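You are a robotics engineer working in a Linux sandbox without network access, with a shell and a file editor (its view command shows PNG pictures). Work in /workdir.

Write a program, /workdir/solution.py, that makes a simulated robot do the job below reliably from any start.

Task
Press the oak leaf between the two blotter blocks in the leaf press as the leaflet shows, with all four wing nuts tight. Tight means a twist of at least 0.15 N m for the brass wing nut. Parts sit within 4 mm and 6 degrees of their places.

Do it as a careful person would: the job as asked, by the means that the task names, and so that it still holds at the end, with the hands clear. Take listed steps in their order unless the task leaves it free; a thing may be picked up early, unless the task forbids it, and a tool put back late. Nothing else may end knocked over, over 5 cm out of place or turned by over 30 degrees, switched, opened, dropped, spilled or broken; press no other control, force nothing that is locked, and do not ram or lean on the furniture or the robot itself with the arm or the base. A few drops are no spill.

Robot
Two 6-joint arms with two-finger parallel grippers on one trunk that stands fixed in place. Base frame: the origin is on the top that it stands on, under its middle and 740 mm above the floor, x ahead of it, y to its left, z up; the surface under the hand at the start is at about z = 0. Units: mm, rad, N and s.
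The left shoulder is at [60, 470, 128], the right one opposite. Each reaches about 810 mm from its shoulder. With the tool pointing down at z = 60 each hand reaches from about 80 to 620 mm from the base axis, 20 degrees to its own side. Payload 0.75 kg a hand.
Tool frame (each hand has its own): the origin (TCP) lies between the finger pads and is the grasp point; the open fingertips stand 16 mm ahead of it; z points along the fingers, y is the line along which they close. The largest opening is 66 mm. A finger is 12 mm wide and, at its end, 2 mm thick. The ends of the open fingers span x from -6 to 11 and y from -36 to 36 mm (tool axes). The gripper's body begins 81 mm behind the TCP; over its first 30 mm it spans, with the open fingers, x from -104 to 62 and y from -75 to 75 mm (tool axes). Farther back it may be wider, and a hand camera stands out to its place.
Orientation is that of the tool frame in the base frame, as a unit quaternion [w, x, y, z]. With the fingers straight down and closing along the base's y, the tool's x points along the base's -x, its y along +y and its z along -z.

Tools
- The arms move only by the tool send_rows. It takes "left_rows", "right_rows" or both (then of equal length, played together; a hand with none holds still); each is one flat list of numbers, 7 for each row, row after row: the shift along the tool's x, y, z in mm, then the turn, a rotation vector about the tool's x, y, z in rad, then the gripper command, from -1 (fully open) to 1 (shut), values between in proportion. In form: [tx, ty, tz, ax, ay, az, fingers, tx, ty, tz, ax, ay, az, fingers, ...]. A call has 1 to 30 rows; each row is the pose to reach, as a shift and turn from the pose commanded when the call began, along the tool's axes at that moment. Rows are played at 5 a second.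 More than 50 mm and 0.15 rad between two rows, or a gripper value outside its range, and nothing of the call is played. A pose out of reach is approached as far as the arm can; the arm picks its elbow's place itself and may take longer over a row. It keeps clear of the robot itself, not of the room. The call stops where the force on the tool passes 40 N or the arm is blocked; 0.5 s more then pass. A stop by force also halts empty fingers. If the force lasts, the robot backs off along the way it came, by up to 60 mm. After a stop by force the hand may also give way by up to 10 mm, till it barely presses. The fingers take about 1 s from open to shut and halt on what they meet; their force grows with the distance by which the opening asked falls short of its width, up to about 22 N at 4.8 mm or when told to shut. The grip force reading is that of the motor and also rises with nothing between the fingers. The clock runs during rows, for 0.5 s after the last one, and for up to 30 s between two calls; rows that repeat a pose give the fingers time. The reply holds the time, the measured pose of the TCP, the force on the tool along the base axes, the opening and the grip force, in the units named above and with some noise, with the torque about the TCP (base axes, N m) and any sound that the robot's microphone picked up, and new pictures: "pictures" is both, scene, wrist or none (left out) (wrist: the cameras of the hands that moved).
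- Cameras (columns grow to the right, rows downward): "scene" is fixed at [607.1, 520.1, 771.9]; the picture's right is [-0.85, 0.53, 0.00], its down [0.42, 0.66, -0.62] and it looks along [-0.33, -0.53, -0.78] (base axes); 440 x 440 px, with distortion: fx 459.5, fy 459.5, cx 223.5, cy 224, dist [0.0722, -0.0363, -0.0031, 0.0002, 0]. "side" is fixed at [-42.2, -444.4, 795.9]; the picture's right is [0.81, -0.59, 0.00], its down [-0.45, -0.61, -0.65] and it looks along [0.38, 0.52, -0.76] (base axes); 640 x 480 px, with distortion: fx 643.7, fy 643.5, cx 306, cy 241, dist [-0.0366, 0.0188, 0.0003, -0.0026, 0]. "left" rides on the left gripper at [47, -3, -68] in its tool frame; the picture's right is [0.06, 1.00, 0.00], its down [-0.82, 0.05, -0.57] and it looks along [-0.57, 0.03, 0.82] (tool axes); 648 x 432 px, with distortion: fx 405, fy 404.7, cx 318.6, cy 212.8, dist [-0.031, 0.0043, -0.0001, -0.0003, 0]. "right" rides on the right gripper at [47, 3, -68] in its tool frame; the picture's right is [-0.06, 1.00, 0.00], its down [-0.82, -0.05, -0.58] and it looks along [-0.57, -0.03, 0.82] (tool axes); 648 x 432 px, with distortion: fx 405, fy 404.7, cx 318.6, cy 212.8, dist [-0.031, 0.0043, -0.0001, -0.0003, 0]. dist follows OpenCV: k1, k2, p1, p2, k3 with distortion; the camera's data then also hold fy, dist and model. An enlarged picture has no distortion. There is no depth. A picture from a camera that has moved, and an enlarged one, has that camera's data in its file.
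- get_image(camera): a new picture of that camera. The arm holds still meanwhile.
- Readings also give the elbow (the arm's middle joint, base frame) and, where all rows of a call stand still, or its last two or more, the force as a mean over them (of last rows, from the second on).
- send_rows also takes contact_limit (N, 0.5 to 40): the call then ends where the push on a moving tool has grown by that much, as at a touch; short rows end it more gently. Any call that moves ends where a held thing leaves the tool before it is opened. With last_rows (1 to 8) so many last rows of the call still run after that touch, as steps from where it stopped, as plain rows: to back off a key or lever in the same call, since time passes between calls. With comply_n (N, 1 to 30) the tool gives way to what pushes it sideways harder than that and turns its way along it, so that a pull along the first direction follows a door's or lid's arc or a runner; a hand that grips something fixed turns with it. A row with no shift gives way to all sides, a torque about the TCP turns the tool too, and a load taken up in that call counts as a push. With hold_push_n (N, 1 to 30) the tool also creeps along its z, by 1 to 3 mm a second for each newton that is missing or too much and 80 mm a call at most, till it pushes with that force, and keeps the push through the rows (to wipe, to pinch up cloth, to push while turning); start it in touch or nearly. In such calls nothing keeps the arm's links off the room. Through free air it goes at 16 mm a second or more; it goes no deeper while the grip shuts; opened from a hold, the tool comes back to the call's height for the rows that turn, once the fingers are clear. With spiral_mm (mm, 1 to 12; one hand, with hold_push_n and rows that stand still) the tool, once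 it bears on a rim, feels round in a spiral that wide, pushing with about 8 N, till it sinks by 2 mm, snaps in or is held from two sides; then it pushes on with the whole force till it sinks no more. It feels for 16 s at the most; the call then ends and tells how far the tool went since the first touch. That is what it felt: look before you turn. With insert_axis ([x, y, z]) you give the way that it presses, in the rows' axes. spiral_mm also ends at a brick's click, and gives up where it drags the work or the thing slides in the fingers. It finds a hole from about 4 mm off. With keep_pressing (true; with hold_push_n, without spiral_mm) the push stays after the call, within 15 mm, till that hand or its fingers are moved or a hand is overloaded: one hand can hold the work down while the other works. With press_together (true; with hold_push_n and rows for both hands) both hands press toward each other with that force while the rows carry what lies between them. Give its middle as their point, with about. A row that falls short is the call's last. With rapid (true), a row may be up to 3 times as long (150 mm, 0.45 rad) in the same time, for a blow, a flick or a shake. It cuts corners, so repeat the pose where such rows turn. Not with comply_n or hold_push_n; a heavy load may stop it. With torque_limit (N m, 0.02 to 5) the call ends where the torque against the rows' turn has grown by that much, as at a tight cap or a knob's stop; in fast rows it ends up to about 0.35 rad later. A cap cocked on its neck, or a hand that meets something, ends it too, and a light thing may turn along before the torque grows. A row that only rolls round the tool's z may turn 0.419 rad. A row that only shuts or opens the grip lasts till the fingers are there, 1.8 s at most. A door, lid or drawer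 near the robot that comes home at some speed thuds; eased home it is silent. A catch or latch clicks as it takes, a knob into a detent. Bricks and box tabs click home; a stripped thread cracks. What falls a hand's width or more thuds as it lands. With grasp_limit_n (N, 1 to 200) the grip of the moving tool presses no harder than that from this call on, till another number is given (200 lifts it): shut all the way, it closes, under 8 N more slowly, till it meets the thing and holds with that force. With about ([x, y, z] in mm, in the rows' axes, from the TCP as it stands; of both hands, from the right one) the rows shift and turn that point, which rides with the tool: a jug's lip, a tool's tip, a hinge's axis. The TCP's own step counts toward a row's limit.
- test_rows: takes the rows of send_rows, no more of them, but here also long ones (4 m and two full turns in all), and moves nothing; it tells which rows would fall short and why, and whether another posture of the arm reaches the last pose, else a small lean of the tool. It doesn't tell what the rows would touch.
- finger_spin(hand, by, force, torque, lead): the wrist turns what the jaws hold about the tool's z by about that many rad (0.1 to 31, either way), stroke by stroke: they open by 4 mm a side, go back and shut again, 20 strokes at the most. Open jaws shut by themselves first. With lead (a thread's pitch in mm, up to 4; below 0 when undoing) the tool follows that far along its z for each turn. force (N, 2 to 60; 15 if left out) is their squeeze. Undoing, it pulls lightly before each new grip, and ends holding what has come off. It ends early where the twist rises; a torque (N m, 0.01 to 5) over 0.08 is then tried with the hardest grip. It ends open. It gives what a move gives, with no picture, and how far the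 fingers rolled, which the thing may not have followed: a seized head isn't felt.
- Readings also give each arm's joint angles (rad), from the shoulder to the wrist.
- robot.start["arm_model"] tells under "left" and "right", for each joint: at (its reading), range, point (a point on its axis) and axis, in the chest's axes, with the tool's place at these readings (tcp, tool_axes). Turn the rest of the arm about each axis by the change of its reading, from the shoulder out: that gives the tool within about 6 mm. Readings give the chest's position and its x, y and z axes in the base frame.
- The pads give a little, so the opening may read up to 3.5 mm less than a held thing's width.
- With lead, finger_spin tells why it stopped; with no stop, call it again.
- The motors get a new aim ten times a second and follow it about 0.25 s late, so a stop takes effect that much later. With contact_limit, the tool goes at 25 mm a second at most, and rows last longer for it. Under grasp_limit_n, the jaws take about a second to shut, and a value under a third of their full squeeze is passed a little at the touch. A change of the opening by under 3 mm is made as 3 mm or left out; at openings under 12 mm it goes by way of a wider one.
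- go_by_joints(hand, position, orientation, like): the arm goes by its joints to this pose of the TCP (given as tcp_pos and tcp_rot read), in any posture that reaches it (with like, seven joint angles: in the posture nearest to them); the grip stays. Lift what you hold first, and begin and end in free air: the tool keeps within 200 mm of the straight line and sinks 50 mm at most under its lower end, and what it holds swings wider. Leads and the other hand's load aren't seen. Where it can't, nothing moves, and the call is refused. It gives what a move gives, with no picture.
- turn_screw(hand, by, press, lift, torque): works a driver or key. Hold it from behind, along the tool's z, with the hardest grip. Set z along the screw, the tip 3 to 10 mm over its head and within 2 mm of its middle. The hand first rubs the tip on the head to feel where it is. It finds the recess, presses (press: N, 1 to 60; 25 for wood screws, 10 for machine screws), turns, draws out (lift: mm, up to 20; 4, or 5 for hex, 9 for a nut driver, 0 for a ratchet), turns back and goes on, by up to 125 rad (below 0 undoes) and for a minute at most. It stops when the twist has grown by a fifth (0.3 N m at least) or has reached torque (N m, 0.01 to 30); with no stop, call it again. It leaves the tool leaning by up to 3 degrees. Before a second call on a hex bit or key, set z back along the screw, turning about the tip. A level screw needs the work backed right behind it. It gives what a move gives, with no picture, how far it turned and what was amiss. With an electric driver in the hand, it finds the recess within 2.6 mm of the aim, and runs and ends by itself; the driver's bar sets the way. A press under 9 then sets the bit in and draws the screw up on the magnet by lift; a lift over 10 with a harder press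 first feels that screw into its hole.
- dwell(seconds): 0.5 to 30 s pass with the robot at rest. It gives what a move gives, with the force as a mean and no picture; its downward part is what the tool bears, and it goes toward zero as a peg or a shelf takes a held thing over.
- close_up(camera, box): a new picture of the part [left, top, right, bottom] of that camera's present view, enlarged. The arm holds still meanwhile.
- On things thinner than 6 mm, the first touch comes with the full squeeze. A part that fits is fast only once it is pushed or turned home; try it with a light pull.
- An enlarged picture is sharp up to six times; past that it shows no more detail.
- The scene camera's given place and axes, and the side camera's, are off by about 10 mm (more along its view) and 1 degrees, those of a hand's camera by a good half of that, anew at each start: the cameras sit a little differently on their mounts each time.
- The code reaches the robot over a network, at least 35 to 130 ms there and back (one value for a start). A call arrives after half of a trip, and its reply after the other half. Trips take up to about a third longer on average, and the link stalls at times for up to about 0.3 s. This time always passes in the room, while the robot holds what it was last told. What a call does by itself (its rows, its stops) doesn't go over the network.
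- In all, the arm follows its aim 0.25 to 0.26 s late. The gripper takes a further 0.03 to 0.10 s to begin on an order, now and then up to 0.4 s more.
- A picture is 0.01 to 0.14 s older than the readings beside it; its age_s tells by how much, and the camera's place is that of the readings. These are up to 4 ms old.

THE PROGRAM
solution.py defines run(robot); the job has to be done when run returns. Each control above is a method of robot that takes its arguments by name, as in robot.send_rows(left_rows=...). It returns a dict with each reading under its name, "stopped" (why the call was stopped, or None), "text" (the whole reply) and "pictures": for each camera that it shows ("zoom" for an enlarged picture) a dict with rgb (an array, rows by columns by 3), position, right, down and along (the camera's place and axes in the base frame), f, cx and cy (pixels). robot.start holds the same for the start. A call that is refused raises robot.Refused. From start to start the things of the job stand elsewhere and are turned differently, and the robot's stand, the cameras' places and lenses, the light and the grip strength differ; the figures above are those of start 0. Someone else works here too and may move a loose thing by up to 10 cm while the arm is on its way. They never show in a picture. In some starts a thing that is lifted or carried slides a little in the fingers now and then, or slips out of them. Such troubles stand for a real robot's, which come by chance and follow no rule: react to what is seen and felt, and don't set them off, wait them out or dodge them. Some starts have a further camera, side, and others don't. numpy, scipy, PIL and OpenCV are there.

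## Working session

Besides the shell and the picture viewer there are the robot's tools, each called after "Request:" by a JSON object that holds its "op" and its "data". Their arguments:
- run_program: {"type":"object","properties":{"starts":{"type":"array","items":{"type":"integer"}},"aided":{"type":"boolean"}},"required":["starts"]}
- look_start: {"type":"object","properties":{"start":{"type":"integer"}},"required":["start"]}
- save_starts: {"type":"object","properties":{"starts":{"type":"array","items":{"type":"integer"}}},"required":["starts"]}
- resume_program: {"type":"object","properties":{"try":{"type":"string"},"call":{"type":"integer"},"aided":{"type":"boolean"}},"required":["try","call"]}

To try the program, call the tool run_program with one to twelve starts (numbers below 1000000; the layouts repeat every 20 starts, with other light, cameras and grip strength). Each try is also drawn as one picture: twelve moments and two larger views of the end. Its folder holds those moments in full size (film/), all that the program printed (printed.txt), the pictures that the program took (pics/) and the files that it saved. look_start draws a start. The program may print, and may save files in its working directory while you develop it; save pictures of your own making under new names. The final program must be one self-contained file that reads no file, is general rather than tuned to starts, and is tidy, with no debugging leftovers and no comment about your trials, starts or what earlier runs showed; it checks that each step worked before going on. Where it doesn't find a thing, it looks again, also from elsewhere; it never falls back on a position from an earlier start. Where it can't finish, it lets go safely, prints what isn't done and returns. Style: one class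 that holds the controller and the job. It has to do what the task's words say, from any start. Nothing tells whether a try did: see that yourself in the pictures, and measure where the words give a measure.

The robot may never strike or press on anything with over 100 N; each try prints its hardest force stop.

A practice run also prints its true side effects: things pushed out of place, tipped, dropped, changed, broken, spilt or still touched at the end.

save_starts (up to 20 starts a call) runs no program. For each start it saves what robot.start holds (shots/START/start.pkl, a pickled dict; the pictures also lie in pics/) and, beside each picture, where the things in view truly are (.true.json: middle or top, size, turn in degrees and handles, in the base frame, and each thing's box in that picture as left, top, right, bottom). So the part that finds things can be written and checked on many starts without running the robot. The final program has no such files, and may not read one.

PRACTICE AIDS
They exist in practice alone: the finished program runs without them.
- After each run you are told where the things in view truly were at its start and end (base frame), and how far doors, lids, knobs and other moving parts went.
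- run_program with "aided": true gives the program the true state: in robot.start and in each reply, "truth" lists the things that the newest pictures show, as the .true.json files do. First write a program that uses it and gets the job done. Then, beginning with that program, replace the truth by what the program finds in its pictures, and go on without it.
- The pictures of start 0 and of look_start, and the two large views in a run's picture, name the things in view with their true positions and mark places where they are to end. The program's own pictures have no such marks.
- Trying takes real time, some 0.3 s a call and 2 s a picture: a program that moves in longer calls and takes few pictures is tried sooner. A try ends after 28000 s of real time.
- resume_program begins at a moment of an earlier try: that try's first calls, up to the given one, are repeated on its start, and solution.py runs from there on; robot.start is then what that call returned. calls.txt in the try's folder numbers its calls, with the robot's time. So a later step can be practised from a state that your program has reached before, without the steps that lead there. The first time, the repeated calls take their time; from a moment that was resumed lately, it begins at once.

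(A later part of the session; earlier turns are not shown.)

```bash
cd /workdir && cat p7_nuts.py; cat dev/tail_dev.py dev/tail_run.py dev/lib.py dev/tx.py dev/mont.py
```

```text
    # ------------------------------------------------------------------------------ reach

    def reach(self, arm, point):
        """How far the arm has to stretch to turn a nut at a point."""
        return stretch(arm, level(*point[:2], 97, 0) @ DOWN)

    def arm_for(self, stud):
        """The arm that works at a stud: the right one, by the nuts, unless it is too far."""
        left, right = (self.reach(arm, self.tip(stud)) for arm in self.arms)
        return self.right if right < max(left, 578) else self.left

    def farthest(self, base):
        return max(min(self.reach(arm, point) for arm in self.arms) for point in apply(base, STUDS))

    def pull(self):
        """The shift of the press that brings all its studs within reach, if one is needed."""
        if self.farthest(self.base) < 586 or len(self.mounted) == 4:
            return None
        shifts = [np.array([x, y, 0.]) for x, y in product(range(-42, 1, 2), range(-20, 21, 2))]
        shifts = [d for d in shifts if norm(self.base[:2, 3] + d[:2] - self.origin) < 41] + [np.zeros(3)]
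        pull = min(shifts, key=lambda d: max(self.farthest(shift(*d) @ self.base) - 581, 0) + .05 * norm(d))
        return pull if norm(pull) > 5 else None

    def draw_near(self):
        """Pull the press a little towards the robot, by a stud."""
        pull, studs = self.pull(), [stud for stud in range(4) if stud not in self.mounted]
        stud = max(studs, key=lambda stud: pull @ self.tip(stud))
        point = self.tip(stud) * [1, 1, 0] + [0, 0, self.top()[2, 3] + 6]
        arm = min(self.arms, key=lambda arm: self.reach(arm, point))
        grip = min((grasp(point, np.arctan2(d[1], d[0]), 0, 4) for d in (pull, -pull)),
                   key=lambda T: strain(arm, T)[1])
        LOG("pull", pull, stud, arm.name, self.farthest(self.base))
        self.travel(arm, shift(z=50) @ grip)
        self.set_gap(arm, 30)
        self.approach(arm, grip, 1)
        self.set_gap(arm, SHUT, grasp_limit_n=200)
        if not 2 < arm.gap < 9:
            raise Trouble("the fingers missed the stud")
        goal = aim = shift(*pull) @ self.tool(arm)
        for _ in range(3):
            self.move(arm, aim, speed=.25)
            short = (goal[:3, 3] - self.tool(arm)[:3, 3]) * [1, 1, 0]
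            LOG(" short", short)
            aim = shift(*short) @ aim
            if norm(short) < 3:
                break
        self.base = shift(*pull - short) @ self.base
        self.send(arm, [arm.q + droop(arm, arm.q)[0]] * 2)
        self.release(arm, 50)
        self.find_press(arm)

    # ------------------------------------------------------------------------- loose nuts

    def fit_nut(self, view, point, floor):
        """The pose of the nut that stands or lies near a point, if there is one."""
        guesses = solid_candidates(view, nut_model, point, nut_poses(*point[:2], floor), 10, 3)
        found = best(fit([view], nut_model, guess, [2, 2, 2, .15, .15, .15], (6, 4, 3, 3))
                     for score, guess in guesses if score > .55)
        LOG(*(("  nut?", round(guesses[0][0], 2), round(found.share, 2), show(found.T)) if found else ()))
        if found is None or found.share < .65:
            return None
        return levelled(found.T) if tilt_of(found.T) < .2 else found.T

    def find_nuts(self):
        """Search for the nuts that are not on a stud."""
        places = [(self.right, (x, -y)) for x, y in [(385, 230)] + SIDE]
        places += [(arm, place) for place in [self.base[:2, 3]] + MIDDLE for arm in self.arms]
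        places += [(self.left, place) for place in SIDE]
        for arm, place in places:
            view = self.overlook(arm, (*place, BOARD_TOP), 270)
            for floor in (BOARD_TOP, self.top()[2, 3]):
                points = [point for point in spots(view, floor + 8) if self.floor(point) == floor]
                for point in points[:10]:
                    T = self.fit_nut(view, point, floor)
                    if T is not None and all(norm(T[:2, 3] - top[:2]) > radius for top, radius in self.posts()):
                        self.loose.append(make_nut(T))
            if self.loose:
                return
        raise Trouble("a wing nut was not found")

    def plan_pick(self, arm, T, pitches):
        """The best grip on a nut's wing tips, in its frame, with one of these turns about the wings."""
        plans, lying = [], tilt_of(T) > .8
        for yaw, pitch in product((np.pi / 2, -np.pi / 2), np.radians(pitches)):
            grip = grasp((0, 0, WING_TIP), yaw, pitch, *((4.5, 3) if lying else (6.5, 1)))
            lean = np.pi - tilt_of(T @ grip)
            q, awkward = strain(arm, T @ grip)
            cost = (awkward + strain(arm, shift(z=30) @ T @ grip)[1] + (lean / .4)**2
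                    + (pitch / (.8 if pitch < 0 else .5))**2 + .1 * abs(q[5] - arm.q[5]))
            if cost < np.inf and lean < .6 and self.clear(T @ grip, 46, -2, BOARD_TOP - 10):
                plans.append((cost, grip))
        return min(plans, key=lambda plan: plan[0], default=(np.inf, None))

    def pick_nut(self, arm, nut, pitches):
        """Pick up a nut by its wing tips, after a close look."""
        for _ in range(3):
            grip = self.plan_pick(arm, nut.T, pitches)[1]
            if grip is None:
                raise Trouble("a wing nut lies out of reach")
            over = shift(z=32) @ nut.T @ grip
            if norm(untwist(inv(self.tool(arm)) @ over) / [12, 12, 12, .3, .3, .3]) < 1 and nut.seen:
                self.take(arm, nut, grip)
                return
            self.travel(arm, over)
            self.set_gap(arm, OPEN)
            floor = self.floor(nut.T[:3, 3])
            T = self.fit_nut(self.look(arm), np.r_[nut.T[:2, 3], floor + 8], floor)
            if T is None:
                break
            nut.T, nut.seen = same_way(T, nut.T), True
        raise Trouble("a wing nut is not where it was")

    def plan_put(self, arm, nut):
        """The best pose for the held nut on the top plate, from where it can go on a stud."""
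        plans = []
        for spot in STAGES:
            for yaw in np.arange(0, 2 * np.pi, np.pi / 12):
                upright = self.top() @ level(*spot, BOSS_HEIGHT, yaw)
                onward = min(self.plan_pick(other, upright, [0])[0] + 3 * (other is self.right)
                             for other in self.needed())
                room = min(norm(upright[:2, 3] - top[:2]) - radius for top, radius in self.posts())
                if onward == np.inf or room < 20:
                    continue
                for tilt in np.radians([0, 10, -10, 20, -20]):
                    goal = shift(z=BOSS_RADIUS * abs(np.sin(tilt))) @ upright @ turn(x=tilt)
                    T = goal @ inv(nut.held)
                    cost = onward + 30 / room + strain(arm, T)[1] + strain(arm, shift(z=30) @ T)[1] + (tilt / .15)**2
                    if cost < np.inf and self.clear(T, 48, 2):
                        plans.append((cost, goal, upright))
        if not plans:
            raise Trouble("there is no room to stand a wing nut on the top plate")
        return min(plans, key=lambda plan: plan[0])[1:]

    def needed(self):
        """The arms that have a stud left without a nut."""
        return [arm for arm in self.arms
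                if any(self.arm_for(stud) is arm for stud in range(4) if stud not in self.mounted)]

    def stand_nut(self, arm, nut):
        """Stand a nut on the top plate, wings up."""
        self.pick_nut(arm, nut, range(-120, 91, 10))
        self.inspect(arm)
        goal, upright = self.plan_put(arm, nut)
        LOG(" stand", show(goal), show(goal @ inv(nut.held)), strain(arm, goal @ inv(nut.held)))
        self.travel(arm, shift(z=25) @ goal @ inv(nut.held))
        self.inspect(arm)
        self.approach(arm, goal @ inv(nut.held), 1)
        LOG(" put", untwist(inv(goal) @ self.tool(arm) @ nut.held) * [1, 1, 1, 57, 57, 57])
        self.release(arm, 40)
        self.loose.append(make_nut(upright))

    def add_nut(self):
        """Take the next nut a step further: stand it on the top plate, or start it on a stud."""
        if not self.loose:
            self.find_nuts()
        nut = max(self.loose, key=lambda nut: 3 * (nut.T[2, 3] > BASE_TOP) + tilt_of(nut.T))
        self.loose = [other for other in self.loose if other is not nut]
        ready = [arm for arm in self.needed()
                 if tilt_of(nut.T) < .3 and self.plan_pick(arm, nut.T, [0])[0] < np.inf]
        LOG("nut", show(nut.T), [arm.name for arm in ready])
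        if ready:
            self.start_nut(ready[0], nut)
        else:
            self.stand_nut(min(self.arms, key=lambda arm: self.reach(arm, nut.T[:3, 3])), nut)

    # ---------------------------------------------------------------------- nuts on studs

    def upright(self, arm, point, roll):
        """The tool's pose straight down at a point, with the last joint at this angle."""
        T = shift(*point) @ DOWN
        return T @ turn(z=roll - strain(arm, T)[0][5])

    def over_stud(self, arm, tip, height):
        """The tool's pose with the held nut's foot this high over a stud, wound back for turning."""
        foot = apply(arm.load.held, [0, 0, -BOSS_HEIGHT])
        return self.upright(arm, tip + [0, 0, height], -2.6) @ shift(*-foot)

    def locate_stud(self, arm, stud):
        """Measure the tip of a stud from two places beside each other, with a nut in the hand."""
        over, views = self.over_stud(arm, self.tip(stud), 32), []
        for T in (over @ shift(x=-25), over):
            self.travel(arm, T)
            views.append(self.inspect(arm))
            self.refit_press(views[-1], 15)
        guess = shift(*self.tip(stud))
        found = best(fit(views, stud_model, guess, [3, 3, 2, .001, .001, .001], (10, 8, 6, 4, 3, 3),
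                         shift(x, y) @ guess) for x, y in product((-3, 0, 3), repeat=2))
        LOG(" stud", stud, round(found.share, 2), found.T[:3, 3] - self.tip(stud))
        if found.share < .6:
            raise Trouble("the press is not where it was")
        return found.T[:3, 3]

    def start_nut(self, arm, nut):
        """Set a nut on a stud and give it its first turn."""
        stud = max((stud for stud in range(4) if stud not in self.mounted and self.arm_for(stud) is arm),
                   key=lambda stud: self.reach(arm, self.tip(stud)))
        self.pick_nut(arm, nut, [0])
        self.inspect(arm)
        for _ in range(3):
            tip = self.locate_stud(arm, stud)
            if tilt_of(nut.held @ DOWN) > .14:
                raise Trouble("a wing nut sits askew in the fingers")
            self.mounted[stud] = level(*STUDS[stud, :2], STUD_HEIGHT + BOSS_HEIGHT - 3, 0)
            self.seats[stud] = tip[2] - self.tip(stud)[2] + self.top()[2, 3] + BOSS_HEIGHT
            self.sink(arm, self.over_stud(arm, tip, 0), 4, 4)
            self.roll(arm, 5.2, .3, torque_limit=.2)
            self.inspect(arm)
            foot = apply(self.tool(arm) @ nut.held, [0, 0, -BOSS_HEIGHT]) - tip
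            LOG(" rolled", foot, arm.gap, arm.q[5])
            if -4.8 < foot[2] < 0 and norm(foot[:2]) < 4.5 and arm.q[5] > 2:
                self.mounted[stud] = self.mounted[stud] @ turn(z=yaw_of(inv(self.base) @ self.tool(arm) @ nut.held))
                self.release(arm, 25)
                return
            self.roll(arm, -2.95 - arm.q[5])
            del self.mounted[stud]
            self.lift(arm, 25)
        raise Trouble("a wing nut does not go on its stud")

    def clearance(self, stud):
        """How high the nut on a stud is above the top plate."""
        return (self.base @ self.mounted[stud])[2, 3] - self.seats[stud]

    def sight_nut(self, arm, stud):
        """Measure the nut on a stud, which also tells where the press has slid to."""
        view, guess = self.look(arm), self.base @ self.mounted[stud]
        poses = [guess @ turn(z=yaw) for yaw in np.arange(-9, 9) * np.pi / 18]
        found = best(fit([view], nut_model, T, [3, 3, 3, .03, .03, .3], (10, 6, 4, 3, 3))
                     for _, T in solid_candidates(view, nut_model, guess[:3, 3], poses, 8, 3))
        if found.share < .7 or tilt_of(found.T) > .1:
            return False
        self.base = shift(*found.T[:2, 3] - guess[:2, 3]) @ self.base
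        self.mounted[stud] = levelled(inv(self.base) @ found.T)
        LOG("  see", round(found.share, 2), untwist(inv(guess) @ found.T) * [1, 1, 1, 57, 57, 57], "clear %.2f" % self.clearance(stud))
        return True

    def wing_grip(self, arm, stud):
        """The tool's pose around the wing tips of the nut on a stud, with room to turn it."""
        T = self.base @ self.mounted[stud]
        grips = [grasp(apply(T, (0, 0, WING_TIP)), yaw_of(T) + yaw, 0, 7, .5) for yaw in (np.pi / 2, -np.pi / 2)]
        return min(grips, key=lambda grip: abs(strain(arm, grip)[0][5] + 1.2))

    def visit(self, stud):
        """Bring an open hand down around the nut on a stud, and tell which arm it is."""
        arm = self.arm_for(stud)
        for attempt in range(2):
            if attempt:
                self.find_press(arm)
            self.travel(arm, shift(z=25) @ self.wing_grip(arm, stud))
            self.set_gap(arm, 48)
            if self.sight_nut(arm, stud):
                self.move(arm, shift(z=25) @ self.wing_grip(arm, stud))
                self.approach(arm, self.wing_grip(arm, stud), .6)
                return arm
        del self.mounted[stud]
        raise Trouble("a wing nut is not on its stud")

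    def grip_wings(self, arm, stud, opening):
        """Look at the nut between the fingers, centre the hand on it and grip it."""
        if not self.sight_nut(arm, stud):
            raise Trouble("a wing nut is not where it was")
        grip = self.wing_grip(arm, stud)
        if norm(untwist(inv(self.tool(arm)) @ grip) / [1.5, 1.8, 2, .06, .06, .06]) > 1:
            LOG("  centre", untwist(inv(self.tool(arm)) @ grip) * [1, 1, 1, 57, 57, 57])
            self.approach(arm, grip, .6)
        self.set_gap(arm, opening)
        if not 33.5 < arm.gap < 37.5:
            raise Trouble("the fingers missed a wing nut")

    def wind_back(self, arm, stud, angle):
        """Let go of a nut that was turned on by this angle, and roll back for the next stroke."""
        self.mounted[stud] = shift(z=-PITCH * angle / (2 * np.pi)) @ self.mounted[stud] @ turn(z=-angle)
        self.set_gap(arm, 48)
        self.roll(arm, strain(arm, self.wing_grip(arm, stud))[0][5] - arm.q[5] - arm.offset[5])

    def run_down(self, stud):
        """Turn a nut down until it is just above the top plate, which a single nut would tip."""
        arm = self.visit(stud)
        for _ in range(16):
            self.grip_wings(arm, stud, 31)
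            before, needed = arm.q[5], 2 * np.pi * (self.clearance(stud) - .3) / PITCH
            stopped = self.roll(arm, np.clip(needed, .1, 1.8 - before), .3, torque_limit=.15)
            LOG("  turn %.2f" % (arm.q[5] - before), arm.gap, stopped, arm.twist)
            self.wind_back(arm, stud, arm.q[5] - before)
            if self.clearance(stud) < (1.5 if stopped else .5):
                self.lift(arm, 30)
                return
        raise Trouble("a wing nut does not run down")

    def tighten(self):
        """Turn the next nut, crosswise, until it resists. If it was slack, the others are due again."""
        stud = self.rota[0]
        arm, turned, twists = self.visit(stud), 0, [0]
        while np.mean(twists[-2:]) < TWIST and turned < 8:
            self.grip_wings(arm, stud, SHUT)
            before, twists = arm.q[5], [0]
            while np.mean(twists[-2:]) < TWIST and arm.q[5] < 2.4:
                if self.roll(arm, .06 if max(twists[-2:]) > .24 else .15):
                    raise Trouble("the fingers lost a wing nut")
                twists.append(arm.twist)
            LOG("  tighten", stud, "%.2f" % (arm.q[5] - before), twists[-8:], arm.gap)
            turned += arm.q[5] - before
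            self.wind_back(arm, stud, arm.q[5] - before)
        self.lift(arm, 30)
        self.tight = (self.tight if turned < .5 else set()) | ({stud} if turned < 8 else set())
        self.rota = self.rota[1:] + [stud]

    # ---------------------------------------------------------------------------- the job

    def next_step(self):
        """The step that is due, with its arguments, or None when the job is done."""
        if not self.calibrated:
            return self.survey,
        if self.pull() is not None:
            return self.draw_near,
        if not self.closed():
            part = self.parts[len(self.stack)]
            return self.close if part.model is plate_model else self.lay, part
        for stud in self.mounted:
            if self.clearance(stud) > 1.5:
                return self.run_down, stud
        if len(self.mounted) < 4:
            return self.add_nut,
        if len(self.tight) < 4:
            return self.tighten,
        return None

    def undone(self):
        """What is left of the job, in words."""
        left = [f"the {part.name} is not in the press" for part in self.parts[len(self.stack):]]
        return left + [f"{4 - len(self.tight)} wing nuts are not tight"] * (len(self.tight) < 4)

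    def run(self):
        """Do the steps in their order. After a step that did not work, recover and try again."""
        in_a_row = 0
        for _ in range(70):
            try:
                if in_a_row:
                    self.recover()
                step = self.next_step()
                if step is None or in_a_row > 7:
                    break
                self.checkpoint(step, in_a_row)
                step[0](*step[1:])
                in_a_row = 0
            except (Trouble, self.robot.Refused) as trouble:
                print("Trying again:", trouble)
                in_a_row += 1
        for _ in range(2):
            with suppress(Trouble, self.robot.Refused):
                self.withdraw()
        print("Not done: " + "; ".join(self.undone()) if self.undone() else "The leaf is pressed.")
import pickle,os,time,json
np.set_printoptions(precision=2,suppress=True,linewidth=180)
_fit=fit; FITS=[]
def fit(views,model,*a,**k):
    r=_fit(views,model,*a,**k)
    for v in views: v.__dict__.setdefault('fits',[]).append((inv(v.T)@r.T,model,r.share,r.support))
    return r
def draw(v,name):
    im=(v.rgb[:,:,::-1]*(.85+.15*v.free[...,None])).astype(np.uint8).copy(); best={}
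    for f in getattr(v,'fits',[]):
        c=(v.T@f[0])[:2,3]; k=[k for k in best if k[0]==f[1].__name__ and norm(np.array(k[1])-c)<25]
        k=k[0] if k else (f[1].__name__,tuple(c))
        if k not in best or f[3]>best[k][3]*.9: best[k]=f
    for i,((C,model,share,sup),col) in enumerate(zip(best.values(),[(255,0,0),(0,0,255),(0,160,0),(255,0,255)]*19)):
        T=v.T@C
        for E,*_ in model(apply(inv(T),v.T[:3,3])):
            for u in project(v,apply(T,E[:,:3])).clip(-999,9999): cv2.circle(im,tuple(np.round(u*16).astype(int)),12,col,-1,cv2.LINE_AA,4)
        cv2.putText(im,'%s %.2f %d'%(model.__name__[:-6],share,sup),(5,40+18*i),0,.5,col,1,cv2.LINE_AA)
    cv2.putText(im,name,(5,20),0,.6,(0,255,255),2)
    cv2.imwrite(name+'.jpg',im)
class Counter:
    def __init__(s,r): s.r=r; s.start=r.start; s.Refused=r.Refused; s.n=0; s.t=0; s.log=open('texts.txt','w')
    def __getattr__(s,k):
        def f(**kw):
            s.n+=1; r=getattr(s.r,k)(**kw); s.t=r.get('time',s.t); s.last=r
            print('##',s.n,k,{a:b for a,b in kw.items() if 'rows' not in a},[len(b)//7 for a,b in kw.items() if '_rows' in a and a!='last_rows'],'\n'+'\n'.join(l for l in r['text'].splitlines() if not l.startswith(('chest','left_elbow','right_elbow'))),file=s.log,flush=True)
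            return r
        return f
class Pick(pickle.Pickler):
    def persistent_id(s,o): return o.__name__ if type(o)==type(draw) and o.__name__ in globals() else None
class Unpick(pickle.Unpickler):
    def persistent_load(s,n): return globals()[n]
class Dev(LeafPress):
    def __init__(s,robot):
        s.views=[]; s.signed=True; super().__init__(Counter(robot))
    def look(s,*a,**k):
        v=super().look(*a,**k); v.fits=[]; v.name='v%03d'%s.robot.n; s.flush(3); s.views.append(v); return v
    def flush(s,keep=0):
        while len(s.views)>keep:
            v=s.views.pop(0); draw(v,v.name)
            d={k:x for k,x in v.__dict__.items() if k in('K','T','rgb','free','tool','q')}; d['arm']=v.arm.name
            if KEEP: np.savez_compressed(v.name+'.npz',**d)
    def checkpoint(s,step,row):
        print('== %s %s call %d t %.0f real %.0f cpu %.0f'%(step[0].__name__,[getattr(a,'name',a) for a in step[1:]],s.robot.n,s.robot.t,time.time()-T0,time.process_time()),flush=True); s.save('c%d'%s.robot.n,True)
    def save(s,name,quiet=False):
        st={k:v for k,v in s.__dict__.items() if k not in('robot','views')}; st['n']=s.robot.n; st['start']=s.robot.start
        p=Pick(open(name+'.pkl','wb')); p.dump(st); del p; quiet or print('saved',name,'call',s.robot.n,'t',s.robot.t)
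    @classmethod
    def load(cls,robot,f):
        s=cls.__new__(cls); st=Unpick(open('/workdir/runs/'+f+'.pkl','rb')).load(); s.robot=Counter(robot); s.robot.n=st.pop('n'); s.robot.start=st.pop('start'); s.views=[]; s.__dict__.update(st)
        if not st.get('signed'):
            for a in s.arms: a.q=a.q*a.sign; a.command=a.command*a.sign; a.offset=a.offset*a.sign
        s.signed=True; s.__dict__.setdefault('seats',{}); return s
KEEP=True; T0=time.time()
def show(T): return np.r_[T[:3,3],np.degrees([yaw_of(T),tilt_of(T)])]

_log=open('log.txt','a'); _print=print
def print(*a,**k):
    if 'file' not in k: _print(*a,file=_log,flush=True)
    if 'file' in k or not str(a[0]).startswith('=='): _print(*a,**k)
def LOG(*a):
    if a: _print(*a,file=_log,flush=True)
def run(robot):
    J=Dev(robot)
    try: J.run()
    finally: J.flush()
import sys,pickle,json,glob,os; sys.path.insert(0,'/workdir/dev')
from mont import mont
exec(compile(''.join(open(f).read() for f in sorted(glob.glob('/workdir/p[0-9]_*.py'))),'/workdir/solution.py','exec'))
np.set_printoptions(precision=2,suppress=True,linewidth=180)
def quat(q): return Rotation.from_quat([q[1],q[2],q[3],q[0]]).as_matrix()
def draw(v,items,info=None,scale=1):
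    im=cv2.resize(v.rgb[:,:,::-1].copy(),None,fx=scale,fy=scale,interpolation=cv2.INTER_CUBIC)
    for (T,model),col in zip(items,[(255,0,0),(0,0,255),(0,160,0),(255,0,255)]*9):
      for E,*_ in model(apply(inv(T),v.T[:3,3])):
        if len(E):
            for u in project(v,apply(T,E[:,:3])).clip(-999,9999): cv2.circle(im,tuple(np.round(((u+.5)*scale-.5)*16).astype(int)),12,col,-1,cv2.LINE_AA,4)
    if info: cv2.putText(im,info,(5,20),0,.6,(0,0,255),2)
    return im
def load(f):
    d=np.load(f); rgb=d['rgb']
    log=np.log(cv2.GaussianBlur(rgb.astype(np.float32),(0,0),.7)+10)
    return SimpleNamespace(K=d['K'],T=d['T'],rgb=rgb,free=d['free'].copy(),tool=d['tool'],q=d['q'],tones=np.dstack([log.mean(2),log[...,0]-log[...,1],log[...,1]-log[...,2]]))
class Unpick(pickle.Unpickler):
    def persistent_load(s,n): return globals()[n]
def state(f): return Unpick(open('/workdir/runs/'+f+'.pkl','rb')).load()
def show(T): return np.r_[T[:3,3],np.degrees([yaw_of(T),tilt_of(T)])]

def LOG(*a): print(*a,flush=True)
import sys,re
run,a,b,arm=sys.argv[1],int(sys.argv[2]),int(sys.argv[3]),sys.argv[4]
for t in open('/workdir/runs/%s/texts.txt'%run).read().split('## ')[1:]:
    n=int(t.split()[0])
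    if a<=n<=b:
        L=t.strip().split('\n'); keep=[l.replace(arm+'_','').replace('finger_','').replace('wrist_','') for l in L[1:] if not re.match('(left|right)_',l) and 'joints allow' not in l or l.startswith(arm) and not any(k in l for k in ('tcp_rot','joint','mean'))]
        print(L[0][:70],'|',' '.join(keep)[:420])
import sys,cv2,numpy as np
def mont(files,out,cols,scale=1.0):
    ims=[cv2.imread(f) if isinstance(f,str) else f for f in files]
    ims=[i for i in ims if i is not None]
    ims=[cv2.resize(i,None,fx=scale,fy=scale,interpolation=cv2.INTER_AREA if scale<1 else cv2.INTER_CUBIC) for i in ims]
    h=max(i.shape[0] for i in ims);w=max(i.shape[1] for i in ims)
    rows=(len(ims)+cols-1)//cols
    M=np.zeros((rows*h,cols*w,3),np.uint8)
    for k,i in enumerate(ims):
        M[k//cols*h:k//cols*h+i.shape[0],k%cols*w:k%cols*w+i.shape[1]]=i
    cv2.imwrite(out,M)
if __name__=='__main__':
    mont(sys.argv[4:],sys.argv[1],int(sys.argv[2]),float(sys.argv[3]))
```

```bash
cd /workdir && ls runs | tail -12 && grep -v "nut?" runs/043_start9/log.txt | sed -n '1,400p' | cut -c1-170 | awk '/== add_nut/{f=1} f' | head -230
```

```text
035_start4
036_start4
037_start4
038_start4
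039_start4
040_start4
041_start4
042_start4
043_start0
043_start19
043_start6
043_start9
== add_nut [] call 144 t 256 real 226 cpu 29
nut [ 421.21 -217.73   13.36 -125.2   104.14] []
 at [ 0.33  0.41 -0.13]
 held wing nut 0.86 [ 0.55 -0.57 -0.14 -0.13 -1.19  1.96] 35.3
 stand [253.8   -0.31  74.18  74.59   0.  ] [243.7    3.08  86.5  -18.54 109.92] (array([ 1.56,  0.82,  1.21, -1.13,  1.67,  2.09]), np.float64(1.0708111560901497))
 held wing nut 0.81 [ 0.14  0.08 -0.26  1.95  0.4   0.34] 35.3
 put [ 0.1   0.32 -2.03  0.16  0.19  0.  ]
== add_nut [] call 168 t 300 real 264 cpu 35
nut [253.8   -0.31  74.18  74.59   0.  ] ['left', 'right']
 at [0.45 0.02 0.7 ]
 held wing nut 0.99 [ 0.03  0.35  1.23 -0.83  0.22  0.06] 35.3
 held wing nut 0.99 [-0.01 -0.12 -0.23  0.37 -0.23 -0.  ] 35.3
 press 0.65 34 [-0.99  0.46  0.   -0.05]
 held wing nut 0.98 [ 0.   -0.03 -0.06  0.04  0.01  0.  ] 35.3
 press 0.6 29 [-0.82 -0.14  0.   -0.04]
 stud 3 0.91 [-0.52  0.63  0.56]
 hover [ 0.39 -0.09 -4.54  0.36  0.3   0.  ]
 sunk [-0.46  0.29  2.38 -0.31 -0.63 -0.15]
 held wing nut 0.99 [ 0.09  0.38  0.87  0.6  -0.93  1.31] 35.3
 rolled [ 0.6   1.41 -2.73] 35.3 2.579181324126879
== run_down [3] call 196 t 345 real 306 cpu 38
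  see 0.96 [-1.84 -2.46  0.18  1.04 -0.22 -0.17] clear 4.11
  see 0.97 [ 0.05 -0.41  0.24  0.82  0.09 -0.07] clear 4.35
  turn 2.38 34.7 None 0.01
  see 0.96 [-1.34 -0.51 -0.49 -0.4  -0.13 -0.13] clear 3.48
  turn 3.13 34.7 None 0.1
  see 0.98 [-0.5  -0.38  0.13  0.5   0.2   0.15] clear 3.11
  turn 3.13 34.7 None 0.08
  see 0.95 [ 0.27 -0.15  0.06 -0.4  -0.17 -0.13] clear 2.67
  centre [ 0.28  0.12  2.01 -0.23  0.22 -0.67]
  turn 3.15 34.7 None 0.05
  see 0.96 [-0.48 -0.41  0.2   0.53  0.17 -0.12] clear 2.37
  turn 3.15 34.7 None 0.0
  see 0.94 [ 0.15 -0.12  0.06 -0.48 -0.08 -0.1 ] clear 1.93
  turn 3.14 34.7 None -0.03
  see 0.91 [-0.2  -0.24 -0.26  0.46  0.46  0.07] clear 1.17
  centre [ 0.63  0.61  2.2  -0.05 -0.05 -0.39]
  turn 3.13 34.7 None -0.02
  see 0.96 [ 0.27 -0.01  0.13 -0.4  -0.26 -0.05] clear 0.81
  turn 3.14 34.7 None -0.01
== add_nut [] call 258 t 447 real 412 cpu 41
nut [ 331.95 -114.57   18.4    89.75    0.  ] ['right']
 at [ 0.   -0.55  0.48]
 held wing nut 0.97 [-0.42  0.3   1.06 -1.26  0.13 -0.18] 35.3
 held wing nut 0.98 [-0.03 -0.2  -0.53  0.16  0.04  0.06] 35.3
 press 0.83 20 [-0.09 -2.99 -0.    0.45]
 held wing nut 0.95 [ 0.01  0.04  0.09 -0.19 -0.04 -0.08] 35.3
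 press 0.51 29 [-0.04 -0.14  0.    0.01]
 stud 2 0.96 [0.27 0.7  0.62]
 hover [ 0.06 -0.02 -1.1  -0.04  0.2  -0.07]
 sunk [ 0.65  0.36  1.88 -0.23  0.03 -0.07]
 held wing nut 0.93 [ 0.07 -1.08 -0.75  0.77 -0.3   0.95] 35.3
 rolled [-0.85 -0.32 -4.18] 35.3 2.5561227229159735
== run_down [2] call 288 t 494 real 462 cpu 44
  see 0.93 [-0.46 -0.92 -0.88  0.63 -0.12 -0.  ] clear 3.00
  see 0.94 [-0.18 -0.37  0.3   0.68 -0.22 -0.09] clear 3.30
  centre [ 0.45  0.6  -3.08  0.05 -0.18  0.08]
  turn 2.38 34.7 None 0.05
  see 0.97 [ 1.07 -0.44  0.5  -0.8  -0.08 -0.21] clear 3.42
  centre [ 0.07  1.78 -1.17 -0.39 -0.1  -0.42]
  turn 3.14 34.7 None 0.03
  see 0.97 [-0.62  0.2   0.01  0.97  0.21  0.26] clear 2.93
  turn 3.13 34.7 None 0.02
  see 0.96 [ 0.25 -0.02 -0.16 -0.84 -0.23 -0.  ] clear 2.27
  turn 3.16 34.7 None 0.0
  see 0.97 [ 0.17 -0.09  0.1   0.9   0.17 -0.3 ] clear 1.87
  turn 3.13 34.7 None -0.01
  see 0.94 [ 0.15 -0.14  0.48 -0.72 -0.17 -0.28] clear 1.86
  turn 3.14 34.7 None 0.04
  see 0.97 [-0.08  0.41 -0.42  0.71  0.26  0.03] clear 0.94
  turn 3.13 34.7 None 0.04
== add_nut [] call 339 t 578 real 567 cpu 46
nut [ 402.77 -114.73   17.67   89.56    0.  ] ['right']
 at [-0.01  0.29  2.21]
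 held wing nut 0.97 [ 0.25  0.41  0.51 -1.48  0.22 -0.17] 35.3
 held wing nut 0.93 [-0.05 -0.24 -0.65  0.01 -0.25  0.03] 35.3
 press 0.76 13 [ 1.27 -2.34  0.   -1.05]
 held wing nut 0.97 [-0.01 -0.03 -0.04  0.12 -0.12 -0.01] 35.3
 press 0.63 26 [ 1.21 -2.47  0.   -0.99]
 stud 1 0.94 [ 0.04  0.13 -0.49]
 hover [ 0.53 -0.05 -2.02  0.25  0.38  0.01]
 sunk [-0.16  0.28  0.63 -0.07 -0.1   0.01]
 held wing nut 0.92 [-0.01 -0.54 -0.49  0.53  0.66  1.37] 35.3
 rolled [-1.31 -0.02 -2.6 ] 35.3 2.55962422359023
== run_down [1] call 367 t 627 real 624 cpu 49
  see 0.91 [-0.99 -1.05 -0.94  0.44  0.2   0.21] clear 4.04
  see 0.94 [-0.07 -0.43  0.58  0.69 -0.16 -0.21] clear 4.63
  centre [ 0.28  0.12 -2.02 -0.02  0.11  0.29]
  turn 2.40 34.7 None 0.06
  see 0.93 [-0.39  0.25  0.14 -0.52 -0.19 -0.3 ] clear 4.39
  turn 3.13 34.7 None 0.04
  see 0.95 [ 0.3  -0.28 -0.37  0.43 -0.03  0.  ] clear 3.51
  turn 3.13 34.7 None 0.05
  see 0.97 [ 0.36 -0.2   0.25 -0.51 -0.   -0.02] clear 3.27
  turn 3.13 34.7 None 0.06
  see 0.98 [-0.27 -0.26 -0.05  0.58  0.25 -0.2 ] clear 2.71
  turn 3.15 34.7 None 0.03
  see 0.96 [-0.08  0.21  0.28 -0.7  -0.39  0.01] clear 2.50
  turn 3.14 34.7 None 0.03
  see 0.96 [ 0.27 -0.41 -0.09  0.71  0.51  0.29] clear 1.91
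  turn 3.16 34.7 None 0.06
  see 0.94 [ 0.18 -0.23 -0.06 -0.64 -0.43 -0.07] clear 1.35
  turn 3.15 34.7 None 0.04
  see 0.95 [-0.3   0.41  0.17  0.57  0.31  0.01] clear 1.01
  centre [ 0.56  1.17  2.66 -0.3  -0.   -0.56]
  turn 3.13 34.7 None 0.05
  see 0.93 [-0.32  0.5  -0.23 -0.51 -0.29 -0.27] clear 0.29
  turn 0.09 34.7 None 0.07
== add_nut [] call 433 t 734 real 766 cpu 53
nut [ 331.75 -195.71   19.61   89.96    0.  ] []
 at [ 0.23 -0.27  0.55]
 held wing nut 0.97 [ 0.67  0.54  1.04 -1.47 -0.08 -0.4 ] 35.3
 stand [ 253.12   -2.18   74.18 -121.05    0.  ] [250.66  -0.67  87.67 146.61 178.9 ] (array([ 1.19,  0.58,  1.2 , -0.02,  1.37, -1.41]), np.float64(0.198690005835239))
 held wing nut 0.99 [ 0.03  0.07  0.21  0.03  0.15 -0.2 ] 35.3
 put [ 0.06  0.77 -0.77 -0.08  0.03 -0.07]
== add_nut [] call 456 t 772 real 805 cpu 56
nut [ 253.12   -2.18   74.18 -121.05    0.  ] ['left']
 at [-0.22  0.26  1.32]
 held wing nut 1.0 [-0.21 -0.56  0.66  0.54 -0.21  0.  ] 35.0
 held wing nut 0.98 [-0.01  0.05 -0.13 -0.31  0.11  0.17] 35.0
 press 0.86 24 [-0.26  0.82  0.    0.53]
 held wing nut 0.97 [-0.    0.04 -0.06  0.04 -0.02  0.02] 35.0
 press 0.62 18 [-0.08 -1.24  0.    0.64]
 stud 0 0.91 [-1.43  0.28 -0.03]
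 hover [ 0.18 -0.46 -4.31  0.5   0.75  0.05]
 sunk [-0.29 -0.14  1.8  -0.02 -0.04  0.06]
 held wing nut 0.98 [-0.08 -0.01  0.18 -0.08  0.24  0.05] 35.0
 rolled [ 1.24  0.6  -2.64] 35.0 2.5777631112505563
== run_down [0] call 485 t 821 real 854 cpu 59
  see 0.94 [ 0.84  3.07 -0.02 -0.97  0.27 -0.11] clear 4.51
  see 0.99 [-0.09 -0.19  0.21 -0.99  0.16 -0.03] clear 4.72
  turn 2.36 34.7 None 0.02
  see 1.0 [ 0.16 -1.35  0.04  0.72 -0.07 -0.04] clear 4.39
  centre [ 1.65  0.56  2.14 -0.49  0.57 -0.53]
  turn 3.14 34.7 None 0.11
  see 1.0 [ 0.57 -0.1  -0.05 -0.87  0.06 -0.02] clear 3.84
  turn 3.12 34.7 None 0.1
  see 0.99 [-0.22  0.17 -0.01  0.87 -0.06 -0.03] clear 3.33
  turn 3.16 34.7 None 0.08
  see 0.97 [ 0.54  0.21  0.2  -1.11  0.23 -0.16] clear 3.02
  centre [ 0.76  0.64  2.3  -0.12  0.12 -0.1 ]
  turn 3.14 34.7 None 0.09
  see 0.97 [-0.22 -0.31 -0.38  0.7   0.08  0.06] clear 2.14
  turn 3.16 34.7 None -0.04
  see 0.97 [ 0.18  0.12  0.12 -1.14  0.   -0.1 ] clear 1.76
  centre [ 0.79  0.61  1.86 -0.02  0.03 -0.54]
  turn 3.13 34.7 None 0.02
  see 0.98 [-0.66 -0.82 -0.1   1.08 -0.03 -0.03] clear 1.16
  centre [ 1.34  0.31  0.66 -0.06  0.3  -0.93]
  turn 3.14 34.7 None -0.01
  see 0.97 [ 0.87  0.16  0.36 -1.1  -0.01  0.18] clear 1.03
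  turn 3.13 34.7 None 0.09
  see 0.97 [-0.25  0.69  0.06  1.03  0.02 -0.02] clear 0.58
  turn 1.78 34.7 None 0.0
== tighten [] call 559 t 943 real 1020 cpu 63
  see 0.93 [-0.36  1.51 -0.7  -0.4  -0.32  0.02] clear -0.40
  see 0.93 [-0.06  0.03  0.58 -0.45 -0.04 -0.07] clear 0.18
  tighten 0 5.24 [0.14, 0.1, 0.04, -0.02, 0.11, 0.09, 0.1, 0.11] 34.7
  see 0.96 [-1.52 -1.7  -0.02  1.11  0.03  0.32] clear -0.67
  tighten 0 3.02 [0.11, 0.03, 0.14, 0.19, 0.21, 0.24, 0.34, 0.23] 34.7
== tighten [] call 632 t 1011 real 1142 cpu 64
  see 0.95 [ 0.11  1.18 -1.06 -0.42 -0.12 -0.48] clear -0.62
  see 0.96 [ 0.15  0.48  0.9  -0.89 -0.09 -0.05] clear 0.27
  centre [ 0.01  0.19 -3.27  0.03 -0.09  0.12]
  tighten 2 3.80 [0.32, 0.3, 0.27, 0.31, 0.34, 0.29, 0.32, 0.32] 34.7
  see 0.89 [-3.46 -0.38 -0.67  0.6  -0.37  0.95] clear -1.00
  centre [-0.07  1.47  3.03  0.09 -0.22 -0.55]
  tighten 2 0.17 [0, 0.37, 0.34] 34.7
== tighten [] call 707 t 1086 real 1260 cpu 66
  see 0.89 [-2.47 -1.13 -0.09 -0.62 -0.49 -2.41] clear 0.19
  see 0.92 [ 0.14  0.05  0.15 -0.73 -0.34 -0.03] clear 0.34
  tighten 1 3.74 [0.03, 0.04, 0.05, 0.04, 0.08, 0.03, 0.07, 0.06] 34.7
  see 0.94 [-0.83 -0.14 -0.09  0.69  0.19 -0.71] clear -0.34
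  tighten 1 1.92 [0.21, 0.26, 0.28, 0.25, 0.29, 0.29, 0.33, 0.33] 34.7
== tighten [] call 770 t 1147 real 1369 cpu 67
  see 0.94 [ 3.72  3.82 -0.23  0.59  0.23 -2.68] clear 0.07
  see 0.95 [ 0.01 -0.26  0.28  0.57 -0.02 -0.03] clear 0.35
  tighten 3 3.75 [0.01, -0.02, 0.04, 0.0, -0.01, -0.05, 0.02, 0.02] 34.7
  see 0.93 [ 0.66  0.29  0.12 -1.   -0.25  0.29] clear -0.12
  centre [ 1.48  0.08  0.89 -0.32  0.56 -0.71]
  tighten 3 1.70 [0.2, 0.2, 0.23, 0.26, 0.3, 0.31, 0.3, 0.37] 34.7
== tighten [] call 837 t 1218 real 1487 cpu 69
  see 0.96 [ 2.85  0.8  -0.42 -1.22 -0.2  -0.88] clear -1.57
  see 0.95 [-0.21  0.41  0.26 -1.25  0.05 -0.19] clear -1.31
  tighten 0 0.17 [0, 0.48, 0.34] 34.7
== tighten [] call 854 t 1240 real 1513 cpu 70
  see 0.9 [-5.97 -3.44  0.33  0.69 -0.2  -0.88] clear -0.70
  see 0.94 [ 0.12 -0.52  0.2   0.8   0.13  0.24] clear -0.50
  centre [ 0.48  0.22 -2.29 -0.08 -0.1  -0.23]
  tighten 2 1.70 [0.27, 0.26, 0.25, 0.29, 0.31, 0.3, 0.31, 0.37] 34.7
== tighten [] call 888 t 1277 real 1570 cpu 71
  see 0.9 [-4.35 -0.21  0.24 -0.87 -0.63 -0.56] clear -0.41
  see 0.88 [-0.13  0.16  0.02 -0.49 -0.4  -0.1 ] clear -0.39
  centre [ 0.18 -0.49 -2.47  0.44 -0.02  0.32]
  tighten 1 0.17 [0, 0.33, 0.35] 34.7
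== tighten [] call 906 t 1296 real 1592 cpu 72
  see 0.94 [ 7.58 -1.9  -0.29  0.68  0.45  0.04] clear -0.68
  see 0.9 [ 0.19 -0.33  0.17  0.44 -0.06 -0.21] clear -0.51
  tighten 3 0.98 [0.22, 0.21, 0.37, 0.2, 0.26, 0.34, 0.26, 0.41] 34.7
== tighten [] call 940 t 1338 real 1646 cpu 73
  see 0.93 [ 4.52  2.84 -0.31 -1.27 -0.19  6.81] clear -1.66
  see 0.94 [-0.18  0.04  0.41 -1.26  0.06 -0.17] clear -1.24
  tighten 0 0.17 [0, 0.51, 0.43] 34.7
== tighten [] call 957 t 1357 real 1669 cpu 74
  see 0.93 [ 4.58 -6.55 -0.36 -0.85  0.06 -0.06] clear -1.14
  see 0.96 [ 0.22  0.1   0.5  -0.76  0.08  0.01] clear -0.64
  centre [-0.09  0.33 -3.06 -0.04 -0.04  0.23]
  tighten 2 0.92 [0.24, 0.31, 0.29, 0.29, 0.26, 0.27, 0.32, 0.35] 34.7
== tighten [] call 985 t 1391 real 1718 cpu 75
  see 0.93 [-3.83 -1.89 -0.95 -0.66 -0.01 -0.74] clear -1.37
  see 0.92 [ 0.36  0.54  1.   -0.65 -0.23  0.16] clear -0.37
  centre [ 0.22  0.53 -3.63 -0.05 -0.15  0.3 ]
  tighten 1 0.16 [0, 0.43, 0.43] 34.7
== tighten [] call 1005 t 1412 real 1744 cpu 76
  see 0.94 [ 5.67  6.55 -0.28  1.44 -0.01 -0.29] clear -0.95
  see 0.96 [-0.07 -0.27  0.06  0.62  0.05 -0.01] clear -0.89
  tighten 3 0.74 [0, 0.17, 0.21, 0.25, 0.23, 0.24, 0.3, 0.43] 34.7
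== tighten [] call 1027 t 1441 real 1781 cpu 78
  see 0.95 [ 4.4   2.37 -0.61 -1.21 -0.21  8.08] clear -1.88
  see 0.96 [-0.16  0.23  0.62 -1.15 -0.26 -0.05] clear -1.26
  tighten 0 0.17 [0, 0.57, 0.42] 34.7
== tighten [] call 1044 t 1459 real 1804 cpu 78
  see 0.9 [10.16  0.09 -0.28 -0.83  0.7  -0.37] clear -1.07
  see 0.93 [-0.14  0.27  0.31 -0.84 -0.09  0.39] clear -0.76
  tighten 2 0.71 [0.22, 0.24, 0.29, 0.31, 0.31, 0.32, 0.31, 0.36] 34.7
== tighten [] call 1066 t 1486 real 1841 cpu 80
  see 0.91 [-4.31 -2.48 -0.81 -0.51 -0.16  2.66] clear -1.21
  see 0.91 [-0.09  0.12  0.74 -0.66 -0.19  0.14] clear -0.47
  centre [ 0.47  0.37 -3.99  0.3   0.01 -0.1 ]
  tighten 1 0.17 [0, 0.43, 0.4] 34.7
```

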